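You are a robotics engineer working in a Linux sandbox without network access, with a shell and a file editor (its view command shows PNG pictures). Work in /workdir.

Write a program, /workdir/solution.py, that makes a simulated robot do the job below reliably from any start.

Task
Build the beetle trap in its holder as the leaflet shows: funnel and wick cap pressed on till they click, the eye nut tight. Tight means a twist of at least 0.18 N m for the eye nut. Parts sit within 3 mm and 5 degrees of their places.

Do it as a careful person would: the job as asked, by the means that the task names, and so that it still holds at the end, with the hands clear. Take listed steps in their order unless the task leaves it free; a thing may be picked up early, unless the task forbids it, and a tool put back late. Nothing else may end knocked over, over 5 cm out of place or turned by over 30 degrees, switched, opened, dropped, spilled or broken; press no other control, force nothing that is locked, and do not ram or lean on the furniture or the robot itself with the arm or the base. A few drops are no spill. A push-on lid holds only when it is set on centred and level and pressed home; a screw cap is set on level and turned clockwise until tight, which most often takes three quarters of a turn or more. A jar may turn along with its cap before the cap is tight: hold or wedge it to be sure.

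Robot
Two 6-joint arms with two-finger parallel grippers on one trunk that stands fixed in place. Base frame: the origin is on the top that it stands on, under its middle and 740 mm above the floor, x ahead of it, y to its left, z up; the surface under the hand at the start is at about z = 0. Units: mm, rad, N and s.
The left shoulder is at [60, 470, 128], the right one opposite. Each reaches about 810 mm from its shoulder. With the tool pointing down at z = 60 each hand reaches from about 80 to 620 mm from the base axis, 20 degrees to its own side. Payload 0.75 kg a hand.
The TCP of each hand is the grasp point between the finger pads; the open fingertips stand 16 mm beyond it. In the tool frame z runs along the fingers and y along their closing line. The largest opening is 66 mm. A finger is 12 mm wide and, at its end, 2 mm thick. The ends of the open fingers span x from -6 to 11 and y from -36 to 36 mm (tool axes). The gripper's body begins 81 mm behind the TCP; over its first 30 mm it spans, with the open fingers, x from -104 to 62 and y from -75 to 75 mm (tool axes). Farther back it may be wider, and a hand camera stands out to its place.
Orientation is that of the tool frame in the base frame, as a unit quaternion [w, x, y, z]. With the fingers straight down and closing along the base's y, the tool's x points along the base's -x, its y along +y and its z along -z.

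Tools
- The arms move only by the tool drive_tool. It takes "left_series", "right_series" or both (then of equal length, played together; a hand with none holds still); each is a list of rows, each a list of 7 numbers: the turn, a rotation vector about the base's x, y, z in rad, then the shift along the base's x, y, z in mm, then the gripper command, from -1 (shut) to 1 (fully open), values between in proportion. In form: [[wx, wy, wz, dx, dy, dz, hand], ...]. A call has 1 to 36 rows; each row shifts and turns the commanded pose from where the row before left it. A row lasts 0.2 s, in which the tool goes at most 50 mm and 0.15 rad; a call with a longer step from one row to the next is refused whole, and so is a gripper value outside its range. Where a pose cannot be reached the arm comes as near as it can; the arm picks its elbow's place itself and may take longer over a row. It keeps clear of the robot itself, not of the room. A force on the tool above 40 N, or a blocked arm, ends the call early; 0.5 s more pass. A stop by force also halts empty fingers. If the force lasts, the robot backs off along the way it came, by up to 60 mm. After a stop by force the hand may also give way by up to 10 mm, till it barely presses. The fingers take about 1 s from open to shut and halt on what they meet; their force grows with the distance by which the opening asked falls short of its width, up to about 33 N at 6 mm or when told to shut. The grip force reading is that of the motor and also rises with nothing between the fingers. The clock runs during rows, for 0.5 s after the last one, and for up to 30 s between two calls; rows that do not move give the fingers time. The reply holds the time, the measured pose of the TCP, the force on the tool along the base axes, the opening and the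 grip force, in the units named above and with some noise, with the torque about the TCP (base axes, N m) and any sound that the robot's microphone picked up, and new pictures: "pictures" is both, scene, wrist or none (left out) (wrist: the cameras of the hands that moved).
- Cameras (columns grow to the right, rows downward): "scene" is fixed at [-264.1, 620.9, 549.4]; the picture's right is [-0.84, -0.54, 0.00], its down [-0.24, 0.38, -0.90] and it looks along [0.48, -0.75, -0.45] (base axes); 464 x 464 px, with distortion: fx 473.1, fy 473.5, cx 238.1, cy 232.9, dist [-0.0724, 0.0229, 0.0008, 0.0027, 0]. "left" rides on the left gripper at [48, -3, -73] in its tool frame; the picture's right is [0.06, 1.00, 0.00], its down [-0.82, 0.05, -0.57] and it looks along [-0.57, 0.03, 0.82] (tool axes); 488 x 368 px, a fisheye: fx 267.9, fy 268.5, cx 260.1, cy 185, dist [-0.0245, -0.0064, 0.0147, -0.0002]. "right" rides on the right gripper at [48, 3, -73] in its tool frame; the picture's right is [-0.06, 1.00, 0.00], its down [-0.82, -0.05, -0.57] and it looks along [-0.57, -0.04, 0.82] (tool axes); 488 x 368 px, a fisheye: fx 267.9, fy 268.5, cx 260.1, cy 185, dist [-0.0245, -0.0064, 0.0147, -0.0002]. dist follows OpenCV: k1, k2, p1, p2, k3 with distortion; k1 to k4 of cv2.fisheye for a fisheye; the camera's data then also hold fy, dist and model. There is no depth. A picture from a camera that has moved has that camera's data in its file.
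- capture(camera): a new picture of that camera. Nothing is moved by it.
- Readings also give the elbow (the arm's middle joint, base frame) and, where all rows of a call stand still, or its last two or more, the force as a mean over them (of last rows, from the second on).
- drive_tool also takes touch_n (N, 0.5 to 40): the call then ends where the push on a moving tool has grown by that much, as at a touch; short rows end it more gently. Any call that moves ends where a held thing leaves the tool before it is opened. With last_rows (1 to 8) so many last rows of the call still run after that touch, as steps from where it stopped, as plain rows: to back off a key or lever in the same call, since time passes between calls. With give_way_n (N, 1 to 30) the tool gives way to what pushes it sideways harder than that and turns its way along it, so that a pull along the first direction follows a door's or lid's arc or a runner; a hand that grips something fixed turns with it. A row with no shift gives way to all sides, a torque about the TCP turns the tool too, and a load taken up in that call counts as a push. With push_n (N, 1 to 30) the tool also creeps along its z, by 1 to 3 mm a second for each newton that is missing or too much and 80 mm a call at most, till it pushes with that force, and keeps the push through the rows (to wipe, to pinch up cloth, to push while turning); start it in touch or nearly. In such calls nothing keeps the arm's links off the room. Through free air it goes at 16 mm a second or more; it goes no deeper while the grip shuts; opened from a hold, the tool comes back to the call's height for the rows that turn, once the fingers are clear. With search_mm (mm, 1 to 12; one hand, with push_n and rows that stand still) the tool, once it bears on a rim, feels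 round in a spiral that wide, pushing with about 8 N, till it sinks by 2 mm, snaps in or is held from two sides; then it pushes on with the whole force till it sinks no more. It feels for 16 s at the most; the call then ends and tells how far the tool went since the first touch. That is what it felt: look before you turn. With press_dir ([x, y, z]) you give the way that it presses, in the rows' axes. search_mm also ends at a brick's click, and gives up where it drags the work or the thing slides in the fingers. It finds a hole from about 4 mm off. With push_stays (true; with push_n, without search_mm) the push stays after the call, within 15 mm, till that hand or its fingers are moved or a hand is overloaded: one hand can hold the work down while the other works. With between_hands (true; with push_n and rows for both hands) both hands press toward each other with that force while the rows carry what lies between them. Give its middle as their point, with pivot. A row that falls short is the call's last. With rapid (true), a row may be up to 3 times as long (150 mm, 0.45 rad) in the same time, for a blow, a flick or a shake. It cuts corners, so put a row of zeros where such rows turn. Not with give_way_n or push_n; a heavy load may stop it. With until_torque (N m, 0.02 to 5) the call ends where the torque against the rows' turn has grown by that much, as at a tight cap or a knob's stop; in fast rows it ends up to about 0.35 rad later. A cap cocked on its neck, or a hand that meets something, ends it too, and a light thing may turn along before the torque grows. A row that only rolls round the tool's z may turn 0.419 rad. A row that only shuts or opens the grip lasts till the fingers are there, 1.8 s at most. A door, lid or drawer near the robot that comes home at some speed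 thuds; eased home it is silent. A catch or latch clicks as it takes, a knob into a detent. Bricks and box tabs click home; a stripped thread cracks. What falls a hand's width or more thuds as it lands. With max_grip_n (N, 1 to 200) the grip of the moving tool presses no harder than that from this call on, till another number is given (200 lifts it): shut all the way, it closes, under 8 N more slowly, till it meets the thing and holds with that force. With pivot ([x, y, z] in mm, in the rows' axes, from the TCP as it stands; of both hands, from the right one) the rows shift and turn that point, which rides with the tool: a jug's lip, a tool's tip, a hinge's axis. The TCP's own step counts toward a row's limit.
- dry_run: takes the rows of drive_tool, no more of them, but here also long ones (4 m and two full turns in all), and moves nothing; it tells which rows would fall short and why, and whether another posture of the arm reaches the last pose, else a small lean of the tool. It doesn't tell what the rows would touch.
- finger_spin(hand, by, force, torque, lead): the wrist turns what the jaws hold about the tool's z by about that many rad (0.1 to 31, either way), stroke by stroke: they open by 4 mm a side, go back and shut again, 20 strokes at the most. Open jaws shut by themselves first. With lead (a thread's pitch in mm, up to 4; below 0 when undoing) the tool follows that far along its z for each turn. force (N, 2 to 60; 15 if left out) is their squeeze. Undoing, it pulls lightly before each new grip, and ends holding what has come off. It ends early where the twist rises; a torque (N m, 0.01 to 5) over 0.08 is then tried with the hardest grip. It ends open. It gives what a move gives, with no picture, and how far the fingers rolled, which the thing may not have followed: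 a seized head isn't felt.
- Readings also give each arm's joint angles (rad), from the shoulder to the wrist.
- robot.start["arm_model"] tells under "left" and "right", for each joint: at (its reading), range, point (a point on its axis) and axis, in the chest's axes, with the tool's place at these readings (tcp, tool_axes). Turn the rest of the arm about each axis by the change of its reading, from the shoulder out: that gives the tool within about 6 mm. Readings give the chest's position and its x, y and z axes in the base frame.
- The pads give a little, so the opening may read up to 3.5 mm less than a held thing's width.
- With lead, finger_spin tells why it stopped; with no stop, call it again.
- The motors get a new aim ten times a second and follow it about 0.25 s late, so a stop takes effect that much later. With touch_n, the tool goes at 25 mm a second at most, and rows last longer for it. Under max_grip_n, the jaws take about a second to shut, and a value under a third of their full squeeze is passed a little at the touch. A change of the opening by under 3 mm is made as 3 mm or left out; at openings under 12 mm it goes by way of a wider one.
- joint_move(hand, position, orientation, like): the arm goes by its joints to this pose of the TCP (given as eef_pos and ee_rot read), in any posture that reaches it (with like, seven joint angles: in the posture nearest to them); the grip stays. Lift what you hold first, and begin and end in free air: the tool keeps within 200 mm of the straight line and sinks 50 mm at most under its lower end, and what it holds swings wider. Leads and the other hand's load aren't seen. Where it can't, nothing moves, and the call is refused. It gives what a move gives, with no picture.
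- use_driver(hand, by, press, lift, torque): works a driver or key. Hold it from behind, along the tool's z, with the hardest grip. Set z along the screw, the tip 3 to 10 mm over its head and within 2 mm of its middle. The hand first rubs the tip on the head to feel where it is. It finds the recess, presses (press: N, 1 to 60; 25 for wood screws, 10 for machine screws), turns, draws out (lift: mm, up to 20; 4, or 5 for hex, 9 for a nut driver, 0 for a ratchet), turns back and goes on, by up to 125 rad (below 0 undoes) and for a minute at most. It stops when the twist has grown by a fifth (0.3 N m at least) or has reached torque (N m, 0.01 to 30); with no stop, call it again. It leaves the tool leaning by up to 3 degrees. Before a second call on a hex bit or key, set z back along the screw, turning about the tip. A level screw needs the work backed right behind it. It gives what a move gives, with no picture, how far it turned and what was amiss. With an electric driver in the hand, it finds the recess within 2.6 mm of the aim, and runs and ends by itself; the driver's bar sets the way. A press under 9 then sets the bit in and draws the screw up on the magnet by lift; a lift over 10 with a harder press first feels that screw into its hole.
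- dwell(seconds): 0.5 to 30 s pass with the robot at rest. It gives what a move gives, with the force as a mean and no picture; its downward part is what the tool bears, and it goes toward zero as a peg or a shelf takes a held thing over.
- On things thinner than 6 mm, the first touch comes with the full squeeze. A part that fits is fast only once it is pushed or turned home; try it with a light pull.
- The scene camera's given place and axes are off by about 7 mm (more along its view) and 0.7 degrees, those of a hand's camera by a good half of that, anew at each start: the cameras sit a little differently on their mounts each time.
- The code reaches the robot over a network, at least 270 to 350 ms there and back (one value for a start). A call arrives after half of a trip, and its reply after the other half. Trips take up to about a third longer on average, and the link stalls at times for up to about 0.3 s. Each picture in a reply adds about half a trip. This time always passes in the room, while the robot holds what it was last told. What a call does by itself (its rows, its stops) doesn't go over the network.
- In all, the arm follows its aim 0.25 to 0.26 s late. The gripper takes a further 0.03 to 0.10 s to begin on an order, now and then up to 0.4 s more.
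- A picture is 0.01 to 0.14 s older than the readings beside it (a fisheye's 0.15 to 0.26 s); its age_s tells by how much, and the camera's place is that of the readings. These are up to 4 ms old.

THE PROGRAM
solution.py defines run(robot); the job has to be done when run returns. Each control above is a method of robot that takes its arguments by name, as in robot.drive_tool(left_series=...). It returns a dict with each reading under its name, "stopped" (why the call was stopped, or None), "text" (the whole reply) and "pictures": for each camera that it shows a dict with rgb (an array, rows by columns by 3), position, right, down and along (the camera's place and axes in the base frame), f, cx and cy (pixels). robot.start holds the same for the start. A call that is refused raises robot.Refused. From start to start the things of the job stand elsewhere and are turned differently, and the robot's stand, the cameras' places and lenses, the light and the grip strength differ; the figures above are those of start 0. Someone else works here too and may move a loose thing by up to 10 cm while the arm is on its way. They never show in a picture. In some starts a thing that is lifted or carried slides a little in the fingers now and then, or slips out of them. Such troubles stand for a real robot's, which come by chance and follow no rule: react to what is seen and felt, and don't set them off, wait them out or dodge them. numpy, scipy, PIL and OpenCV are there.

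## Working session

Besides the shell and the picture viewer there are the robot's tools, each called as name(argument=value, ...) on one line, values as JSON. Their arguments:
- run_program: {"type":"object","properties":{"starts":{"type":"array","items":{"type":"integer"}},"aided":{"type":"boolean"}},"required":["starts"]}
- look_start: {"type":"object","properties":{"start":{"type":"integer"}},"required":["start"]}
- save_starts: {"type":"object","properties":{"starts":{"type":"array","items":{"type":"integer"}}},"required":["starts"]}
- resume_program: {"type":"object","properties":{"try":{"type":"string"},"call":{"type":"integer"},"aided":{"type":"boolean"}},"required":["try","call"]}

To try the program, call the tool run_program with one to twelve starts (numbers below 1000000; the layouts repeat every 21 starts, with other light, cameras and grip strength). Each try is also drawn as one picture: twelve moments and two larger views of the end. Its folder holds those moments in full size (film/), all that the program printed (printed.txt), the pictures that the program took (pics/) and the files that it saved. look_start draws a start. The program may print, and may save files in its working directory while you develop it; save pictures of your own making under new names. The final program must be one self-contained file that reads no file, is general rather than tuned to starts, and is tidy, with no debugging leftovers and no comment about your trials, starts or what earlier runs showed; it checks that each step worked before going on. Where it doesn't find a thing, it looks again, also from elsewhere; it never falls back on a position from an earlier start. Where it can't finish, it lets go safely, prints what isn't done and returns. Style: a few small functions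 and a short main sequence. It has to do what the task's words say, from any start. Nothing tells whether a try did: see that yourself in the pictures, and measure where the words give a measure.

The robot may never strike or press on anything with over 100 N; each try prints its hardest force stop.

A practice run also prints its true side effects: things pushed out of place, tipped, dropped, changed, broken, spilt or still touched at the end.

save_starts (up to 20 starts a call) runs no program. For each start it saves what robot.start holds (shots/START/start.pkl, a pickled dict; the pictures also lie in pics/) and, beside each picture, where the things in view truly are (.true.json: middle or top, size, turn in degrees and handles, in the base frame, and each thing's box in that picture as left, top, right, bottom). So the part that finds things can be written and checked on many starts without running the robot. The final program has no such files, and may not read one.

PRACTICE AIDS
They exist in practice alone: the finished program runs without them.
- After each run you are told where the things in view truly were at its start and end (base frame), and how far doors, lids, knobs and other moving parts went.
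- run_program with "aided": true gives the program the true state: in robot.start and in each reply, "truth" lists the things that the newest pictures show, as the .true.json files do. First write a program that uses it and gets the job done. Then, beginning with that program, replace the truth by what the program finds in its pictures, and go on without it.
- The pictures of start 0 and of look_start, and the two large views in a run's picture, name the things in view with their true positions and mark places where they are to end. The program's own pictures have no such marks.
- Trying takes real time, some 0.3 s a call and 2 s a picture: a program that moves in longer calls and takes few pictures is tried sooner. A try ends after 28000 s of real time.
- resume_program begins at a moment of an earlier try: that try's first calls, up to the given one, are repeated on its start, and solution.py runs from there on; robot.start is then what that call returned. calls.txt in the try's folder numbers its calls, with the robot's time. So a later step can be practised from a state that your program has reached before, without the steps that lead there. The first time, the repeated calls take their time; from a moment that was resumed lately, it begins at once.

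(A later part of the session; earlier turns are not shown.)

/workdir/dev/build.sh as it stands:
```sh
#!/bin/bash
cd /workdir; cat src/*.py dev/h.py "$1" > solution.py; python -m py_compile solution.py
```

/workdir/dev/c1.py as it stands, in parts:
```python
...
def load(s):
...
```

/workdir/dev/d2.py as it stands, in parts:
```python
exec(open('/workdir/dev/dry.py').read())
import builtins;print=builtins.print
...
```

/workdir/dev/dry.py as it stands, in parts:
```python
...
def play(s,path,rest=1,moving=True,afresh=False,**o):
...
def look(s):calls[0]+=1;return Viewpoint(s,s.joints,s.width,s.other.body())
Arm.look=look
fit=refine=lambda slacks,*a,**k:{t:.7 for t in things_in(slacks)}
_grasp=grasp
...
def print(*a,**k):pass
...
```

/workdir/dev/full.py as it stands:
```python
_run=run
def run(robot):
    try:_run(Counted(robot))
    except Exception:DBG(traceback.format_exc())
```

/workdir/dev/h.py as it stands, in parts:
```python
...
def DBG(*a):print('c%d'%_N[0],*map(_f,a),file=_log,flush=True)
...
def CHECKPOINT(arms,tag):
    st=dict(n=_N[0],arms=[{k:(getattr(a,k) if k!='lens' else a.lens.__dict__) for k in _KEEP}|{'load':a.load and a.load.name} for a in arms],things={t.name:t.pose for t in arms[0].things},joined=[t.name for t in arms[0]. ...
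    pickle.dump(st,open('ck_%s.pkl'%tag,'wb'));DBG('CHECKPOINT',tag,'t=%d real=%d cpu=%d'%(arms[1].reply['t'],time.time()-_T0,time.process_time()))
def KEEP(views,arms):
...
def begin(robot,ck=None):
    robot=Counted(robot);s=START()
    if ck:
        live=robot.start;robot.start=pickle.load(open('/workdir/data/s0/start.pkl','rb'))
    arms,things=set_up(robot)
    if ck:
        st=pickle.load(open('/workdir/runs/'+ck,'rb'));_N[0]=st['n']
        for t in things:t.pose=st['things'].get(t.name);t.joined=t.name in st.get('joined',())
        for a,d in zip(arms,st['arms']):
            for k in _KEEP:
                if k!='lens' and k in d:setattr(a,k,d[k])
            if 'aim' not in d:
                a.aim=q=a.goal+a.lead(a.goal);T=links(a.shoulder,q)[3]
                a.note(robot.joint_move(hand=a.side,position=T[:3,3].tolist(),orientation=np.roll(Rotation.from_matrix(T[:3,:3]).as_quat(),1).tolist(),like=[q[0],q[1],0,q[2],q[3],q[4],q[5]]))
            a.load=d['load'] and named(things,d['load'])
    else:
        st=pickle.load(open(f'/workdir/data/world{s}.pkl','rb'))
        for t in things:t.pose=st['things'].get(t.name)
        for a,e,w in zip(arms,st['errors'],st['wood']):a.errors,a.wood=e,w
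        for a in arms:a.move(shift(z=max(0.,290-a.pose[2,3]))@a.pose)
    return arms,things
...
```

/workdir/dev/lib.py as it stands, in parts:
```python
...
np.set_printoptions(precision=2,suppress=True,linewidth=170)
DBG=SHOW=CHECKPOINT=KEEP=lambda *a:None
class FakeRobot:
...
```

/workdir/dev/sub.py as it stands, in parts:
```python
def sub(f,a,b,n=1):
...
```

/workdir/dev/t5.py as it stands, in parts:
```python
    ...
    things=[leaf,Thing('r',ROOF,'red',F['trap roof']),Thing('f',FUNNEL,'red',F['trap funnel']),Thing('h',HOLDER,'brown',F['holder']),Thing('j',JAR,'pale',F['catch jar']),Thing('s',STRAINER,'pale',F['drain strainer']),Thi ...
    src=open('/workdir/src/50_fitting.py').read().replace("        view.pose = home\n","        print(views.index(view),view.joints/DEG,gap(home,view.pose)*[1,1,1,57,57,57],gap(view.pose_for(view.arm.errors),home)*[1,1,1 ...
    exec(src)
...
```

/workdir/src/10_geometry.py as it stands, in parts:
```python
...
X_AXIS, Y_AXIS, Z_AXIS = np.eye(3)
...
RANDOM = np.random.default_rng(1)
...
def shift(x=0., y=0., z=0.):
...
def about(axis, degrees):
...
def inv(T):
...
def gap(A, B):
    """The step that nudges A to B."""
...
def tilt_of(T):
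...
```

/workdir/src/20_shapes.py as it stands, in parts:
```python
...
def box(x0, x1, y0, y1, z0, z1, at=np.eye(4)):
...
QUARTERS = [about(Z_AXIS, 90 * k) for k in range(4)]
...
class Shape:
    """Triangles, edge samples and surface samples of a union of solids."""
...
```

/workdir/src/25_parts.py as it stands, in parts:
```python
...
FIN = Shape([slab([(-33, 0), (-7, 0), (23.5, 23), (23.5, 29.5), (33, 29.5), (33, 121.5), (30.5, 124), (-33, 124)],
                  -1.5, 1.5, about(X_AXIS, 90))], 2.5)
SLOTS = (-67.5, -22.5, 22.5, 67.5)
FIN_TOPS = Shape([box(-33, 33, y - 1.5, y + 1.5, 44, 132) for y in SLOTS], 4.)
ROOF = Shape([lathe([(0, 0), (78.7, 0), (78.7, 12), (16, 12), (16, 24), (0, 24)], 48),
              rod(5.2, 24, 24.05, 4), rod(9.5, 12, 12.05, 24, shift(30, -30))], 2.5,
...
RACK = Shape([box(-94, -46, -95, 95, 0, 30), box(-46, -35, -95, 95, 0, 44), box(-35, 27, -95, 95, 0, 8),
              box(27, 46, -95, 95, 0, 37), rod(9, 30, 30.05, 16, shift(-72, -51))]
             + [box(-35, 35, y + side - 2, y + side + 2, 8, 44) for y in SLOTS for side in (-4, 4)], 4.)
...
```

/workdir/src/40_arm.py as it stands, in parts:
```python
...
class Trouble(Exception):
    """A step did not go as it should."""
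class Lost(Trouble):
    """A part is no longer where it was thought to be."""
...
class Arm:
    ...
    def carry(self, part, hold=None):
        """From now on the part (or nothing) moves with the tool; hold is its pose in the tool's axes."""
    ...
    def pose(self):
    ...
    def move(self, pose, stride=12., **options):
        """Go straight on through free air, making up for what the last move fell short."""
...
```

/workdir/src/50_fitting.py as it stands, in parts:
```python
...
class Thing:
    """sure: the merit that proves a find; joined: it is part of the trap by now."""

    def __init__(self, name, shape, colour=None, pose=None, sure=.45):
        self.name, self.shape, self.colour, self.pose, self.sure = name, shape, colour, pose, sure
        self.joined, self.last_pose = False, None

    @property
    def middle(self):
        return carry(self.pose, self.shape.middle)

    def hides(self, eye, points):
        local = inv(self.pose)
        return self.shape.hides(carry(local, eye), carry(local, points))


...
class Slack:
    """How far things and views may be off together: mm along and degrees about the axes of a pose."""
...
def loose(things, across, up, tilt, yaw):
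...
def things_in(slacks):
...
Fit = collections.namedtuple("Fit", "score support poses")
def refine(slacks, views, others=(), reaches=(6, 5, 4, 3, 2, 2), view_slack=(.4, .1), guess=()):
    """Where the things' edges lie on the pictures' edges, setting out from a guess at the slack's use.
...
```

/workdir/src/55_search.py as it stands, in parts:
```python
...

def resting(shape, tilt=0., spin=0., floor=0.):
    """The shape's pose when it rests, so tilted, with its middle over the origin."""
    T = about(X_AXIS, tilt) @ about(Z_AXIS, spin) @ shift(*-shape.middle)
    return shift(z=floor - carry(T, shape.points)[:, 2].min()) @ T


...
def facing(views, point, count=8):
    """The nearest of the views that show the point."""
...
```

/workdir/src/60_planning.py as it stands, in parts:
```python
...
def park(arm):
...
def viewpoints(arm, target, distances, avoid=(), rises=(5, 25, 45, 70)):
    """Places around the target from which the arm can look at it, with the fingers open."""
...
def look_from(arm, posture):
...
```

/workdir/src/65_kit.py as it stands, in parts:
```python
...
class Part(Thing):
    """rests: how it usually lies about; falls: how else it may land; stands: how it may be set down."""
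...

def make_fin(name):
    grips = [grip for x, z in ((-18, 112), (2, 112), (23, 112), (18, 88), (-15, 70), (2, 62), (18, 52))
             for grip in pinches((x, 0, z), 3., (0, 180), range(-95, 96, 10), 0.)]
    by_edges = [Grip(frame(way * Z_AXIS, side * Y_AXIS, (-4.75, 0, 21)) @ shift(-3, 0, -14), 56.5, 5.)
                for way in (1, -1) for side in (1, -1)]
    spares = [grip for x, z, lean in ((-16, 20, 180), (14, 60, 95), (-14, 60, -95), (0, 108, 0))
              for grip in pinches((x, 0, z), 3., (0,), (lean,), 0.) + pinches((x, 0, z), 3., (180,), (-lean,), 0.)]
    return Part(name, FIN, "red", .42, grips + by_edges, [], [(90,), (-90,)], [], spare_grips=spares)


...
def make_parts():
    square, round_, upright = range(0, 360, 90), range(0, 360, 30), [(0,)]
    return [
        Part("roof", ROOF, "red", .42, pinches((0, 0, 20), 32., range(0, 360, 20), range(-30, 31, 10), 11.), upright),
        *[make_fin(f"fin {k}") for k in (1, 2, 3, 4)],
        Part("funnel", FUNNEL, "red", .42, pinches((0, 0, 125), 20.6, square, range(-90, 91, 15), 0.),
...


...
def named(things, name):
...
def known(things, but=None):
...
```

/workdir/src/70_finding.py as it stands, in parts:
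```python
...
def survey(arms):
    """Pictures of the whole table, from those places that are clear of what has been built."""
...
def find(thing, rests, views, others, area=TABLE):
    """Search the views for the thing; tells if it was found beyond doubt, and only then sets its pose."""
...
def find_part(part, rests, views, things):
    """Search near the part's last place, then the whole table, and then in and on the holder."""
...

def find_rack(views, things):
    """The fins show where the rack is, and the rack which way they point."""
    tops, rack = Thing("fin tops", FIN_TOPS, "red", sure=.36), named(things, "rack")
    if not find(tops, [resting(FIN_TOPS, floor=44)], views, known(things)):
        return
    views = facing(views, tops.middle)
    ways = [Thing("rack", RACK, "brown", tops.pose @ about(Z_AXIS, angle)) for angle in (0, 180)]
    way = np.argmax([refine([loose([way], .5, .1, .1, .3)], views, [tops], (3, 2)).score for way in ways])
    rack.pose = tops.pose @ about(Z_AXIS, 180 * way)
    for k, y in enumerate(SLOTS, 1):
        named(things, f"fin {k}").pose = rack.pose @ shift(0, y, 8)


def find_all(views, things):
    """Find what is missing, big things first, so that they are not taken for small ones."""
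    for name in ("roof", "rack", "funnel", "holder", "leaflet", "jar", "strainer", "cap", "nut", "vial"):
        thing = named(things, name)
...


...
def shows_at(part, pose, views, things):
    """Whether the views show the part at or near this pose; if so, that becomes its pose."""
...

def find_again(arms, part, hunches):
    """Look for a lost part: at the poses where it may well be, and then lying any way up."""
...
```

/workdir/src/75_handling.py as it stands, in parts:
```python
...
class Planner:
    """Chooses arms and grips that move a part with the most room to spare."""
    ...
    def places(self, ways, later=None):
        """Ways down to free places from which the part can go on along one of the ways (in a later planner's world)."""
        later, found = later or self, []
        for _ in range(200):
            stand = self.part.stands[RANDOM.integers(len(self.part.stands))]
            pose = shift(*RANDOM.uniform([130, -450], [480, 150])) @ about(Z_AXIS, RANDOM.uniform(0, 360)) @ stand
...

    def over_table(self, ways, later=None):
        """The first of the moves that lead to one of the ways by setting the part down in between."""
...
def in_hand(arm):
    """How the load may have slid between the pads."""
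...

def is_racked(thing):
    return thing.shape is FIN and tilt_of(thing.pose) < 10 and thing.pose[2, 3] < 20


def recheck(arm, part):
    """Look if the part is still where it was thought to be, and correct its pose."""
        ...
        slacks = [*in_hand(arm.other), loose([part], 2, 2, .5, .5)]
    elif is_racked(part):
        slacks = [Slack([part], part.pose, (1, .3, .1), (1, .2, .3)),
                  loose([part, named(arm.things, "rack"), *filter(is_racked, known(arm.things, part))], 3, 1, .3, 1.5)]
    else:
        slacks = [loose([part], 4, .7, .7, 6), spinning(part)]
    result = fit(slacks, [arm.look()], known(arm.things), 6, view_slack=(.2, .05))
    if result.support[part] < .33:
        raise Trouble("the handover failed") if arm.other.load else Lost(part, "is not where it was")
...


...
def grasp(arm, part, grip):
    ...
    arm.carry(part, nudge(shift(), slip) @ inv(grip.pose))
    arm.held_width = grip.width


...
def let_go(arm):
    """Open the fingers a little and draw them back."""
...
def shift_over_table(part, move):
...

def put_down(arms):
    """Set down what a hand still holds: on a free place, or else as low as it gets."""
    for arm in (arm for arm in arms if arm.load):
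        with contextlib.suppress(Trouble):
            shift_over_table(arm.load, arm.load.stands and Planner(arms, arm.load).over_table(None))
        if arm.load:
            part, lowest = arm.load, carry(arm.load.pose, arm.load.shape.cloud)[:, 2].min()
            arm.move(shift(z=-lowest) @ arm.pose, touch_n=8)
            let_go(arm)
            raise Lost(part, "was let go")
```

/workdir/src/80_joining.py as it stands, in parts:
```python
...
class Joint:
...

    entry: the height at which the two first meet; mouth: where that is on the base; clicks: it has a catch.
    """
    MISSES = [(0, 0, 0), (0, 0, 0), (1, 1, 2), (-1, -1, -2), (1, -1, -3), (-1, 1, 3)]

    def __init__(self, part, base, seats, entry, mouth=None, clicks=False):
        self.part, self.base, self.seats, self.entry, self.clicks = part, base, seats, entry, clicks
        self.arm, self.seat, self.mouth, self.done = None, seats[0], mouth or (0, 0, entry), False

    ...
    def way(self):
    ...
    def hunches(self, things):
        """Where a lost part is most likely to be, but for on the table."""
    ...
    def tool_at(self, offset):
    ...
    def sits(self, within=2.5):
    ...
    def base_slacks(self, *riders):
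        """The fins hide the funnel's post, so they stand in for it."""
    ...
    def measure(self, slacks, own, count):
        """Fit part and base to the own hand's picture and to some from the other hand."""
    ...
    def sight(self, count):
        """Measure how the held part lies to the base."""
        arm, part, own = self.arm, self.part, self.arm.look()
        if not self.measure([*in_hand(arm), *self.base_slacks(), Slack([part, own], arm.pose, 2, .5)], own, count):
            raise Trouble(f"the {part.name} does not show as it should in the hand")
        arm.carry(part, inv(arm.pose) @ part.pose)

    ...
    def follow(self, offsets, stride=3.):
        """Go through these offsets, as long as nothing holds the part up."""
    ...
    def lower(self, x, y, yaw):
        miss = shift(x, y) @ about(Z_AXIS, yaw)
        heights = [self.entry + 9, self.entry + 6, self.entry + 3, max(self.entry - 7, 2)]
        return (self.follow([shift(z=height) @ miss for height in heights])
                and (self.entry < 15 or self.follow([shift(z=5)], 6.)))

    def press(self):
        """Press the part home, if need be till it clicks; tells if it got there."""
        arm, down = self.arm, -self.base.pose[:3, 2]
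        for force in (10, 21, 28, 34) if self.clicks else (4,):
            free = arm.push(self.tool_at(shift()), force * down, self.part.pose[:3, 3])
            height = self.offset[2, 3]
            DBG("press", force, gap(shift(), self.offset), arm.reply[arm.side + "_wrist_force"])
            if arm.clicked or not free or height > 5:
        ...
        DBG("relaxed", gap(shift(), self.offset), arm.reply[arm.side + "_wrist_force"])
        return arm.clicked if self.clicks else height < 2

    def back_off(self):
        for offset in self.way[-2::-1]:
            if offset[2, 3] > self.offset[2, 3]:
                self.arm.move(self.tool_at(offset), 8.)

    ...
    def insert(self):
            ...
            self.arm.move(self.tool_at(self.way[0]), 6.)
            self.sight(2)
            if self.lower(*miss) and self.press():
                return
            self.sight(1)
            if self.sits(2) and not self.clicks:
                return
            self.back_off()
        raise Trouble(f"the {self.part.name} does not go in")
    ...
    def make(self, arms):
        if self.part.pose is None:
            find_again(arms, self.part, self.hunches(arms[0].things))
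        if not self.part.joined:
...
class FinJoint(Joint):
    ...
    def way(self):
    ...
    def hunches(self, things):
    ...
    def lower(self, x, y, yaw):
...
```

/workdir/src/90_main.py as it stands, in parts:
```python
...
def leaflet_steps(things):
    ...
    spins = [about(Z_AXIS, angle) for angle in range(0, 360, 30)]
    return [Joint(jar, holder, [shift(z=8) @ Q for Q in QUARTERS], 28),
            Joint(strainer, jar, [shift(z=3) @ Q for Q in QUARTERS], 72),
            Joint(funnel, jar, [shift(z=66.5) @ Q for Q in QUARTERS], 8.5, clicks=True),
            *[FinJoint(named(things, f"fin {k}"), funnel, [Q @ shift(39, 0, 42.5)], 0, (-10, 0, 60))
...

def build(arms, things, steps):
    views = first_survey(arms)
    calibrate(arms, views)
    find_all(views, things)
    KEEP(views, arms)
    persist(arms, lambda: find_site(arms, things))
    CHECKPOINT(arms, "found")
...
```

```bash
cd /workdir && cut -c1-620 runs/032_start21/dbg.txt | grep -v "follow"
```

```text
c56 moves jar ('left', 0)
c60 #1 recheck jar 80 [1.2 -0.1 -0.7 0.1 -0.4 -0.2] E<-6 -1 -1 t0 y0> 0s
c64 take [-0.1 -0.2 0.3 0.0 -0.2 -0.1]
c65 grip jar 53.20 54.00 19.40
c74 #2 sight jar 70 62 [-0.2 0.4 1.0 0.9 -0.4 0.5] E<-6 1 -0 t1 y0>  0s
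c74 measured jar [0.3 0.3 38.5 -0.6 -1.6 0.6]
c74 TRY search [2.0 0.0]
c78 touch [1.1 -0.2 29.7 -0.1 0.3 -0.3] [0.8 0.8 3.5]
c79 STOPPED stopped in row 4 (left hand): it sank and bears again, or is held from two sides; the commanded pose is now the measured one
c79 15.10 t: 226.2 | left_eef_pos: [284.4, -47.1, 67.7] | left_ee_rot: [-0.009, -0.706, 0.708, -0.032] | left_wrist_force: [0.7, -1.7, 4.0] | left_mean force: [-0.95, 0.77, 8.39] | left_torque: [0.03, -0.15, -0.03] | left_grip_width: 53.2 | left_gripper_force: 19.4 | left_joint angles: [1.164, 0.775, 0.0, 0.909, -0.007, 1.391, 2.731] | left_elbow: [160.1, 238.0, 300.9] | right_eef_pos: [237.0, -115.5, 87.5] | right_ee_rot: [-0.427, 0.693, -0.579, 0.036] | right_wrist_force: [1.8, 1.7, 0.6] | right_mean force: [2.1, 9.96, -4.19] | right_torque: [0.02, 0.17, 0.04] | right_grip_width: 66.1 | right_gripper_force: 0.0
c79 after [-2.1 -0.5 0.5 -0.3 0.2 0.1] [0.7 -1.7 4.0]
c82 #3 sight jar 71 72 [0.1 0.9 0.1 1.3 -0.2 0.0] E<-6 2 -1 t1 y1>  0s
c82 measured jar [-0.1 -0.9 0.8 -0.6 -0.9 -0.0]
c91 #4 sight jar 79 63 [1.5 0.9 2.2 0.0 -0.2 0.2] E<-5 3 2 t-0 y1>  0s
c91 measured jar [-1.5 -0.1 41.6 -0.8 -0.1 -0.0]
c91 TRY feel [2.0 0.0]
c95 touch [-0.1 0.2 29.8 -0.2 0.5 -0.2] [3.9 -10.1 9.1]
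c96 feel 0 [0.1 0.1 29.9 -0.3 0.5 -0.3] [4.9 -14.2 4.9]
c97 feel 1 [0.9 -0.1 29.8 -0.3 0.3 -0.3] [-7.6 19.8 -2.8]
c98 feel 2 [0.7 -0.1 29.9 -0.1 0.4 -0.3] [-7.4 11.0 2.3]
c99 feel 3 [1.2 0.1 30.0 -0.1 0.4 -0.3] [9.1 -21.0 4.8]
c100 feel 4 [0.9 -1.1 29.9 -0.3 0.4 -0.3] [-8.5 19.8 -1.7]
c101 feel 5 [1.4 -0.7 30.1 -0.2 0.2 -0.5] [8.8 -22.6 5.0]
c102 feel 6 [0.6 -0.9 29.8 -0.3 0.5 -0.0] [-1.3 4.5 0.2]
c103 feel 7 [0.8 -0.8 29.7 -0.1 0.1 -0.1] [-9.9 20.8 -2.5]
c104 feel 8 [2.9 -0.2 29.7 -0.4 0.3 -0.2] [9.4 -20.3 4.1]
c105 feel 9 [-0.1 -0.8 29.7 -0.1 0.1 -0.2] [-8.2 20.0 -3.2]
c106 feel 10 [0.7 -0.7 29.2 -0.3 0.4 -0.3] [4.8 -14.0 2.1]
c107 feel 11 [2.3 -0.5 29.3 -0.4 0.3 -0.3] [9.3 -18.3 4.1]
c108 feel 12 [-1.1 -0.8 28.9 -0.0 0.2 -0.2] [-9.7 19.6 -2.2]
c109 feel 13 [2.8 -0.0 29.1 -0.3 0.4 -0.3] [8.4 -21.1 4.1]
c109 felt -1
c109 after [2.8 -0.0 29.1 -0.3 0.4 -0.3] [8.4 -21.1 4.1]
c112 #5 sight jar 80 71 [-0.6 0.2 -1.4 3.9 -0.1 -0.3] E<-5 2 0 t0 y0>  0s
c112 measured jar [6.3 0.3 27.6 -0.5 -3.3 -0.5]
c119 #6 sight jar 74 68 [-0.3 -0.6 0.6 0.2 0.5 -0.1] E<-5 1 -0 t0 y1>  0s
c119 measured jar [0.5 -0.2 32.7 0.8 -0.8 0.2]
c119 TRY search [-2.0 -2.0]
c123 touch [-1.4 -3.3 29.4 -0.4 0.1 -0.0] [1.5 -2.4 1.6]
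c124 STOPPED stopped in row 4 (left hand): it sank and bears again, or is held from two sides; the commanded pose is now the measured one
c124 19.90 t: 316.7 | left_eef_pos: [281.8, -47.1, 67.3] | left_ee_rot: [0.033, 0.707, -0.702, 0.076] | left_wrist_force: [0.1, 1.3, -0.9] | left_mean force: [1.97, -0.96, 8.4] | left_torque: [0.1, 0.04, -0.02] | left_grip_width: 53.2 | left_gripper_force: 18.9 | left_joint angles: [1.164, 0.684, 0.0, 1.082, 0.005, 1.21, 2.738] | left_elbow: [152.9, 252.9, 323.1] | right_eef_pos: [233.3, -109.3, 83.9] | right_ee_rot: [-0.422, 0.675, -0.603, 0.054] | right_wrist_force: [1.2, 1.4, 1.2] | right_mean force: [-1.6, 1.61, -5.74] | right_torque: [0.04, 0.17, 0.11] | right_grip_width: 66.1 | right_gripper_force: 0.0 | ri
c124 after [-4.6 0.6 1.1 -1.8 1.1 0.7] [0.1 1.3 -0.9]
c127 #7 sight jar 71 68 [0.0 2.3 1.4 3.3 -0.1 -0.5] E<-6 3 -0 t1 y1>  0s
c127 measured jar [1.2 -0.4 2.2 -2.0 -2.4 0.0]
c136 #8 sight jar 71 60 [-0.7 -0.9 0.4 0.1 0.1 0.1] E<-6 2 0 t-1 y1>  0s
c136 measured jar [-1.9 1.5 40.7 0.1 -0.3 0.5]
c136 TRY feel [-2.0 -2.0]
c140 touch [-3.8 -1.1 28.6 -0.0 0.5 0.2] [-2.3 4.8 5.9]
c141 feel 0 [-3.8 -1.3 28.7 -0.2 0.5 0.2] [1.6 -8.0 6.3]
c142 feel 1 [-3.7 -1.3 28.7 -0.1 0.4 0.2] [-8.2 15.8 0.6]
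c143 feel 2 [-3.9 -1.3 28.7 -0.0 0.3 0.2] [-9.9 16.2 0.7]
c144 feel 3 [-2.9 -0.9 28.6 -0.3 0.6 0.2] [7.0 -17.8 4.0]
c145 feel 4 [-1.8 -1.8 28.6 -0.0 0.0 0.1] [-10.6 21.8 3.0]
c146 feel 5 [-1.3 -0.8 27.9 -0.0 0.5 0.2] [6.0 -17.5 4.6]
c147 feel 6 [-2.4 -2.3 31.3 -0.5 0.6 0.2] [-6.2 12.1 -2.3]
c148 feel 7 [-3.4 -3.0 28.8 -0.4 0.3 0.3] [-8.6 16.6 1.0]
c149 feel 8 [-0.8 -1.2 28.1 -0.2 0.5 0.0] [5.5 -15.0 3.4]
c150 feel 9 [-1.5 -1.0 28.0 0.2 -0.1 0.2] [-9.4 21.2 0.4]
c151 feel 10 [-1.5 -1.2 28.1 0.1 0.2 0.0] [5.5 -15.6 4.8]
c152 feel 11 [-1.6 -1.0 27.7 -0.0 0.3 0.1] [7.4 -16.2 3.9]
c153 feel 12 [-2.3 -1.3 28.5 0.2 -0.2 0.2] [-10.7 21.3 2.3]
c154 feel 13 [-0.0 -0.9 25.6 0.1 0.0 0.0] [6.8 -16.6 1.6]
c154 felt -1
c154 after [-0.0 -0.9 25.6 0.1 0.0 0.0] [6.8 -16.6 1.6]
c157 #9 sight jar 77 71 [0.4 0.2 -0.4 1.2 0.4 -0.0] E<-6 2 -0 t0 y0>  0s
c157 measured jar [1.0 -1.4 24.9 0.7 -1.1 -0.2]
c164 #10 sight jar 72 64 [-0.7 0.1 1.0 -0.1 -0.4 0.2] E<-7 2 0 t-0 y0>  0s
c164 measured jar [1.3 -2.9 41.6 -0.8 -0.3 1.2]
c164 TRY search [0.0 3.0]
c168 touch [-1.5 2.4 29.6 -0.4 0.5 0.1] [3.2 -6.7 7.8]
c169 STOPPED stopped in row 4 (left hand): it sank and bears again, or is held from two sides; the commanded pose is now the measured one
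c169 9.50 t: 403.3 | left_eef_pos: [285.1, -45.8, 64.9] | left_ee_rot: [-0.071, -0.701, 0.704, -0.088] | left_wrist_force: [-0.1, 0.1, 3.5] | left_mean force: [0.12, 0.05, 8.11] | left_torque: [-0.03, -0.24, -0.04] | left_grip_width: 53.2 | left_gripper_force: 19.6 | left_joint angles: [1.134, 0.648, 0.0, 1.164, 0.08, 1.114, 2.672] | left_elbow: [157.0, 263.0, 331.0] | right_eef_pos: [225.1, -110.5, 74.6] | right_ee_rot: [-0.407, 0.66, -0.627, 0.078] | right_wrist_force: [-1.0, -0.3, -1.0] | right_mean force: [-1.74, -0.38, -6.85] | right_torque: [-0.03, -0.14, -0.06] | right_grip_width: 66.1 | right_gripper_forc
c169 after [-1.1 -0.5 0.5 0.1 0.4 -0.1] [-0.1 0.1 3.5]
c172 #11 sight jar 74 68 [0.3 1.0 -0.8 0.5 0.1 0.4] E<-6 3 -1 t0 y0>  0s
c172 measured jar [-0.3 -0.5 -0.0 0.4 0.1 0.3]
c181 #12 sight jar 76 64 [0.6 0.2 1.6 0.8 -0.0 0.3] E<-6 2 0 t1 y1>  0s
c181 measured jar [-0.1 -0.4 43.0 0.5 -0.5 0.3]
c181 TRY feel [0.0 3.0]
c185 touch [-1.6 3.7 29.6 -0.3 0.6 -0.4] [-1.6 4.6 2.0]
c186 feel 0 [-1.6 3.8 29.6 -0.2 0.7 -0.3] [5.5 -12.5 5.9]
c187 feel 1 [-2.0 3.1 29.6 -0.3 0.4 -0.2] [-6.2 15.8 -2.3]
c188 feel 2 [-1.9 3.1 29.6 -0.3 0.4 -0.2] [-6.8 16.5 -3.4]
c189 feel 3 [-1.0 4.1 29.5 -0.3 0.6 -0.4] [8.2 -16.8 3.0]
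c190 feel 4 [-2.5 2.5 29.5 -0.4 0.4 -0.6] [-6.7 16.1 -3.6]
c191 feel 5 [-1.8 2.9 29.6 -0.5 0.6 -0.5] [7.6 -18.1 2.1]
c192 feel 6 [-2.0 3.4 29.6 -0.5 0.5 -0.4] [-0.5 2.5 -1.2]
c193 feel 7 [-2.0 2.3 29.6 -0.3 0.5 -0.4] [-7.2 16.2 -2.6]
c194 feel 8 [0.1 3.1 29.7 -0.4 0.6 -0.2] [7.1 -15.9 2.7]
c195 feel 9 [-2.3 3.1 29.6 -0.3 0.6 -0.4] [-6.5 16.5 -2.4]
c196 feel 10 [-0.7 1.9 29.6 -0.2 0.4 -0.3] [6.5 -14.7 1.2]
c197 feel 11 [-0.5 4.0 29.5 -0.3 0.5 -0.1] [8.4 -17.0 0.9]
c198 feel 12 [-4.0 3.1 29.4 -0.2 0.6 -0.6] [-8.3 16.5 -2.9]
c199 feel 13 [-0.0 3.9 29.6 -0.2 0.6 -0.6] [7.3 -17.2 2.0]
c199 felt -1
c199 after [-0.0 3.9 29.6 -0.2 0.6 -0.6] [7.3 -17.2 2.0]
c202 #13 sight jar 78 69 [0.6 0.3 -0.3 0.7 0.3 -0.2] E<-5 2 -0 t0 y0>  0s
c202 measured jar [1.3 3.0 29.0 0.1 -0.2 -1.2]
```

```bash
cd /workdir && python - <<'E'
import sys,re;sys.path.insert(0,'dev')
from sub import sub
# joining
sub('80_joining.py','''    entry: the height at which the two first meet; mouth: where that is on the base; clicks: it has a catch.
    """''','''    entry: the height at which the two first meet; mouth: where that is on the base; clicks: it has a catch;
    firm: the base stays put if the part is rubbed over it.
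    """''')
sub('80_joining.py','''entry, mouth=None, clicks=False):
        self.part, self.base, self.seats, self.entry, self.clicks = part, base, seats, entry, clicks
        self.arm, self.seat, self.mouth, self.done = None, seats[0], mouth or (0, 0, entry), False''','''entry, mouth=None, clicks=False, firm=False):
        self.part, self.base, self.seats, self.entry, self.clicks, self.firm = part, base, seats, entry, clicks, firm
        self.arm, self.seat, self.mouth, self.done = None, seats[0], mouth or (0, 0, entry), False''')
sub('80_joining.py','''        """Measure how the held part lies to the base."""
        arm, part, own = self.arm, self.part, self.arm.look()
        if not self.measure([*in_hand(arm), *self.base_slacks(), Slack([part, own], arm.pose, 2, .5)], own, count):
            raise Trouble(f"the {part.name} does not show as it should in the hand")
        arm.carry(part, inv(arm.pose) @ part.pose)''','''        """Measure how the held part lies to the base; tells if both were seen."""
        arm, part, own = self.arm, self.part, self.arm.look()
        seen = self.measure([*in_hand(arm), *self.base_slacks(), Slack([part, own], arm.pose, 2, .5)], own, count)
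        arm.carry(part, inv(arm.pose) @ part.pose)
        return seen''')
sub('80_joining.py','''        heights = [self.entry + 9, self.entry + 6, self.entry + 3, max(self.entry - 7, 2)]
        return (self.follow([shift(z=height) @ miss for height in heights])
                and (self.entry < 15 or self.follow([shift(z=5)], 6.)))
''','''        heights = [self.entry + 9, self.entry + 6, self.entry + 3, max(self.entry - 7, 2)]
        return (self.follow([shift(z=height) @ miss for height in heights])
                and self.follow([shift(z=height) for height in np.arange(self.entry - 17, 2, -10)]))

    def seek(self):
        """After a miss: feel round for the way in, if the base bears that, and look how far the part has got."""
        if self.firm and self.offset[2, 3] > self.entry - 4:
            self.arm.play([], rest=4, push_n=5, search_mm=5, press_dir=[0, 0, -1])
            DBG("sought", gap(shift(), self.offset))
        return self.sight(1) and self.sits(4)
''')
sub('80_joining.py','return arm.clicked if self.clicks else height < 2','return arm.clicked if self.clicks else height < 2.5')
sub('80_joining.py','''        for offset in self.way[-2::-1]:
            if offset[2, 3] > self.offset[2, 3]:
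                self.arm.move(self.tool_at(offset), 8.)''','''        """Draw the part straight up from where it is, as far as the way goes."""
        for offset in self.way[-2::-1]:
            while offset[2, 3] > self.offset[2, 3] + 4 and self.arm.move(shift(z=12) @ self.arm.pose, 4.):
                pass''')
sub('80_joining.py','''            self.sight(2)
            if self.lower(*miss) and self.press():
                return
            self.sight(1)
            if self.sits(2) and not self.clicks:
                return
            self.back_off()''','''            if not self.sight(2):
                raise Trouble(f"the {self.part.name} does not show as it should in the hand")
            if self.lower(*miss) and self.press() or self.seek() and self.press():
                return
            self.back_off()''')
sub('80_joining.py','''        """Draw the part straight up from where it is, as far as the way goes."""
        for offset in self.way[-2::-1]:
            while offset[2, 3] > self.offset[2, 3] + 4 and self.arm.move(shift(z=12) @ self.arm.pose, 4.):
                pass''','''        """Draw the part straight up from where it is, till it is clear of the base."""
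        tool = self.arm.pose
        for height in np.arange(10, self.way[0][2, 3] - self.offset[2, 3] + 5, 10):
            self.arm.move(shift(z=height) @ tool, 4.)''')
sub('90_main.py','for Q in QUARTERS], 28),','for Q in QUARTERS], 28, firm=True),')
sub('90_main.py','8.5, clicks=True),','8.5, clicks=True, firm=True),')
# finding
sub('80_joining.py','''            find_again(arms, self.part, self.hunches(arms[0].things))''','''            find_again(arms, self.part, self.hunches(arms[0].things))''')
s=open('src/70_finding.py').read()
i,j=s.index('def find_rack('),s.index('def find_all(')
s=s[:i]+'''def find_rack(views, things):
    """The fins that are still in the rack show where it is, and the rack which way they point."""
    rack, fins = named(things, "rack"), [thing for thing in things if thing.slot is not None]
    slots = np.array([fin.slot for fin in fins])
    tops = Thing("fin tops", Shape([box(-33, 33, y - 1.5, y + 1.5, 44, 132) for y in slots - slots.mean()], 4.),
                 "red", sure=.36)
    if not find(tops, [resting(tops.shape, floor=44)], views, [t for t in known(things, rack) if t not in fins]):
        return
    views = facing(views, tops.middle)
    ways = [Thing("rack", RACK, "brown", tops.pose @ about(Z_AXIS, angle) @ shift(y=-slots.mean())) for angle in (0, 180)]
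    rack.pose = max(ways, key=lambda way: refine([loose([way], .5, .1, .1, .3)], views, [tops], (3, 2)).score).pose
    for fin in fins:
        fin.pose = rack.pose @ shift(0, fin.slot, 8)


'''+s[j:]
i=s.index('def find_again(')
s=s[:i]+'''def look_around(arm, point):
    """A few pictures of a place, from above and from several sides."""
    park(arm.other)
    places, views = list(viewpoints(arm, point, (270,), rises=(50,))), []
    for place in places[::len(places) // 4 + 1]:
        with contextlib.suppress(NoWay):
            views.append(look_from(arm, place.joints))
    return views


def find_again(arms, part, hunches):
    """Look for a lost part: at the poses where it may well be, and then lying any way up."""
    views, things = survey(arms), arms[0].things
    for arm in arms if part.last_pose is not None else ():
        views += look_around(arm, part.last_pose[:3, 3] * [1, 1, 0])
    KEEP(views, arms)
    if part.slot is not None:
        find_rack(views, things)
    if part.pose is None and not any(shows_at(part, pose, views, things) for pose in hunches):
        find_part(part, part.rests + part.falls, views, things)
    if part.pose is None:
        raise Trouble(f"the {part.name} is not to be seen")
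'''
open('src/70_finding.py','w').write(s)
sub('25_parts.py','FIN_TOPS = Shape([box(-33, 33, y - 1.5, y + 1.5, 44, 132) for y in SLOTS], 4.)\n','')
sub('50_fitting.py','''"""sure: the merit that proves a find; joined: it is part of the trap by now."""''','''"""sure: the merit that proves a find; joined: it is part of the trap by now; slot: where it is in the rack."""''')
sub('50_fitting.py','self.joined, self.last_pose = False, None','self.joined, self.last_pose, self.slot = False, None, None')
sub('65_kit.py','def make_fin(name):','def make_fin(name, slot):')
sub('65_kit.py','''    return Part(name, FIN, "red", .42, grips + by_edges, [], [(90,), (-90,)], [], spare_grips=spares)''','''    fin = Part(name, FIN, "red", .42, grips + by_edges, [], [(90,), (-90,)], [], spare_grips=spares)
    fin.slot = slot
    return fin''')
sub('65_kit.py','*[make_fin(f"fin {k}") for k in (1, 2, 3, 4)],','*[make_fin(f"fin {k}", slot) for k, slot in enumerate(SLOTS, 1)],')
# handling
sub('75_handling.py','''def is_racked(thing):
    return thing.shape is FIN and tilt_of(thing.pose) < 10 and thing.pose[2, 3] < 20


''','')
sub('75_handling.py','''    elif is_racked(part):
        slacks = [Slack([part], part.pose, (1, .3, .1), (1, .2, .3)),
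                  loose([part, named(arm.things, "rack"), *filter(is_racked, known(arm.things, part))], 3, 1, .3, 1.5)]''','''    elif part.slot is not None:
        fins = [thing for thing in known(arm.things) if thing.slot is not None]
        slacks = [Slack([part], part.pose, (1, .3, .1), (1, .2, .3)),
                  loose([*fins, named(arm.things, "rack")], 3, 1, .3, 1.5)]''')
sub('75_handling.py','''known(arm.things), 6, view_slack=(.2, .05))
    if result.support[part] < .33:''','''known(arm.things), 8, view_slack=(.2, .05))
    if result.support[part] < (min(part.sure, .45) if part.last_pose is None else .3):''')
sub('75_handling.py','    arm.held_width = grip.width\n','    arm.held_width, part.slot = grip.width, None\n')
sub('75_handling.py','''        later, found = later or self, []
        for _ in range(200):
            stand = self.part.stands[RANDOM.integers(len(self.part.stands))]''','''        later, found, stands = later or self, [], self.part.stands or [grounded(self.part.shape, self.part.pose)]
        for _ in range(200):
            stand = stands[RANDOM.integers(len(stands))]''')
sub('55_search.py','''def resting(shape, tilt=0., spin=0., floor=0.):
    """The shape's pose when it rests, so tilted, with its middle over the origin."""
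    T = about(X_AXIS, tilt) @ about(Z_AXIS, spin) @ shift(*-shape.middle)
    return shift(z=floor - carry(T, shape.points)[:, 2].min()) @ T''','''def grounded(shape, pose):
    """The pose shifted so that the shape touches the table, with its middle over the origin."""
    return shift(*-carry(pose, shape.middle)[:2], -carry(pose, shape.points)[:, 2].min()) @ pose


def resting(shape, tilt=0., spin=0., floor=0.):
    return shift(z=floor) @ grounded(shape, about(X_AXIS, tilt) @ about(Z_AXIS, spin))''')
s=open('src/75_handling.py').read()
i=s.index('def put_down(')
s=s[:i]+'''def put_down(arms):
    """Set down what a hand still holds: on a free place, or else as low as it gets."""
    for arm in (arm for arm in arms if arm.load):
        with contextlib.suppress(Trouble):
            shift_over_table(arm.load, Planner(arms, arm.load).over_table(None))
        if arm.load:
            part, lowest = arm.load, carry(arm.load.pose, arm.load.shape.cloud)[:, 2].min()
            arm.move(shift(z=-lowest) @ arm.pose, touch_n=8)
            let_go(arm)
            raise Lost(part, "was let go")
'''
open('src/75_handling.py','w').write(s)
sub('90_main.py','''    with contextlib.suppress(Trouble):
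        build(arms, things, steps)
''','''    try:
        build(arms, things, steps)
    except Exception as error:
        DBG(traceback.format_exc())
        print(f"Stopped: {error}")
''')
h=open('dev/h.py').read()
h=h.replace("joined=[t.name for t in arms[0].things if t.joined])","joined=[t.name for t in arms[0].things if t.joined],slots={t.name:t.slot for t in arms[0].things})")
h=h.replace("t.joined=t.name in st.get('joined',())","t.joined=t.name in st.get('joined',());t.slot=st['slots'][t.name] if 'slots' in st else None if t.joined else t.slot")
open('dev/h.py','w').write(h)
E
export OMP_NUM_THREADS=1 OPENBLAS_NUM_THREADS=1; sed -i 's/^DBG=SHOW/import traceback\nDBG=SHOW/' dev/lib.py; cp -r data /tmp/data_bak 2>/dev/null; (python dev/mkworld.py "range(0,21,2)" > /tmp/a.txt 2>&1 & python dev/mkworld.py "range(1,21,2)" > /tmp/b.txt 2>&1; wait); cat /tmp/a.txt /tmp/b.txt
```

```text
0 | roof 72 | fin t 55 | funne 63 | holde 67 | leafl 67 | jar 60 | strai 52 | cap 74 | nut 68 | vial 66 | []
2 | roof 69 | fin t 54 | funne 59 | holde 62 | leafl 66 | jar 54 | strai 50 | cap 70 | nut 70 | vial 48 | []
4 | roof 72 | fin t 57 | funne 59 | holde 64 | leafl 68 | jar 60 | strai 56 | cap 74 | nut 70 | vial 65 | []
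6 | roof 70 | fin t 51 | funne 62 | holde 63 | leafl 67 | jar 60 | strai 58 | cap 70 | nut 64 | vial 69 | []
8 | roof 72 | fin t 59 | funne 63 | holde 63 | leafl 65 | jar 63 | strai 54 | cap 70 | nut 69 | vial 56 | []
10 | roof 71 | fin t 56 | funne 57 | holde 64 | leafl 72 | jar 67 | strai 55 | cap 51 | cap 18 | cap 15 | nut 66 | vial 10 | vial 53 | ['cap']
12 | roof 69 | fin t 61 | funne 58 | holde 61 | leafl 61 | jar 61 | strai 55 | cap 68 | nut 66 | vial 54 | []
14 | roof 70 | fin t 52 | funne 62 | holde 62 | leafl 68 | jar 68 | strai 53 | cap 73 | nut 69 | vial 64 | []
16 | roof 65 | fin t 48 | funne 63 | holde 61 | leafl 58 | jar 51 | strai 59 | cap 65 | nut 66 | vial 46 | []
18 | roof 70 | fin t 50 | funne 59 | holde 62 | leafl 75 | jar 55 | strai 54 | cap 71 | nut 67 | vial 67 | []
20 | roof 70 | fin t 54 | funne 62 | holde 65 | leafl 65 | jar 54 | strai 56 | cap 73 | nut 67 | vial 40 | []
1 | roof 68 | fin t 50 | funne 60 | holde 63 | leafl 59 | jar 57 | strai 53 | cap 66 | nut 63 | vial 54 | []
3 | roof 70 | fin t 58 | funne 60 | holde 65 | leafl 73 | jar 61 | strai 55 | cap 72 | nut 71 | vial 62 | []
5 | roof 70 | fin t 59 | funne 59 | holde 61 | leafl 71 | jar 56 | strai 58 | cap 72 | nut 65 | vial 43 | []
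7 | roof 71 | fin t 55 | funne 65 | holde 65 | leafl 64 | jar 65 | strai 54 | cap 70 | nut 69 | vial 61 | []
9 | roof 69 | fin t 56 | funne 60 | holde 62 | leafl 63 | jar 58 | strai 59 | cap 75 | nut 67 | vial 50 | []
11 | roof 71 | fin t 55 | funne 57 | holde 63 | leafl 73 | jar 62 | strai 55 | cap 69 | nut 68 | vial 57 | []
13 | roof 72 | fin t 46 | funne 60 | holde 62 | leafl 63 | jar 57 | strai 53 | cap 71 | nut 70 | vial 63 | []
15 | roof 55 | fin t 43 | funne 60 | holde 60 | leafl 65 | jar 55 | strai 54 | cap 68 | nut 66 | vial 55 | []
17 | roof 70 | fin t 54 | funne 59 | holde 62 | leafl 73 | jar 54 | strai 54 | cap 68 | nut 65 | vial 69 | []
19 | roof 67 | fin t 52 | funne 59 | holde 62 | leafl 68 | jar 55 | strai 55 | cap 69 | nut 58 | vial 42 | []
```

```bash
cd /workdir && export OMP_NUM_THREADS=1 OPENBLAS_NUM_THREADS=1; python - <<'E'
import pickle,numpy as np
print([int(np.abs(pickle.load(open(f'data/world{s}.pkl','rb'))['things']['rack']-pickle.load(open(f'/tmp/data_bak/world{s}.pkl','rb'))['things']['rack'])[:3,3].max()) for s in range(21)])
print([int(100*np.abs(pickle.load(open(f'data/world{s}.pkl','rb'))['things']['rack']-pickle.load(open(f'/tmp/data_bak/world{s}.pkl','rb'))['things']['rack'])[:3,:3].max()) for s in range(21)])
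s=open('dev/dry.py').read()
s=s.replace("fit=refine=lambda slacks,*a,**k:{t:.7 for t in things_in(slacks)}","fit=refine=lambda slacks,*a,**k:Fit(1,{t:.7 for t in things_in(slacks)},{t:t.pose for t in things_in(slacks)})")
open('dev/dry.py','w').write(s)
E
(python dev/dry.py "(7,)" > /tmp/a.txt 2>&1 & python dev/dry.py "(10,)" > /tmp/b.txt 2>&1; wait); cat /tmp/a.txt /tmp/b.txt
```

```text
[0, 0, 0, 0, 0, 0, 0, 0, 0, 0, 0, 0, 0, 0, 0, 0, 0, 0, 0, 0, 0]
[0, 0, 0, 0, 0, 0, 0, 0, 0, 0, 0, 0, 0, 0, 0, 0, 0, 0, 0, 0, 0]
7 table(nut L) jar:L15 str:R0 fun:R15 fin1:L92>R49>L54>R25 fin2:L15 fin3:L35 fin4:L15>R15 roo:R20 nut:L76 via:L45 cap:R20 calls 462 cpu 184
10 table(via R) jar:L15 str:R0 fun:R30 fin1:L86>R49>L54>R25 fin2:L15 fin3:L25 fin4:L9>R5 roo:R20 nut:R50 via:R15 survey(15) cap:R10 calls 454 cpu 127
```

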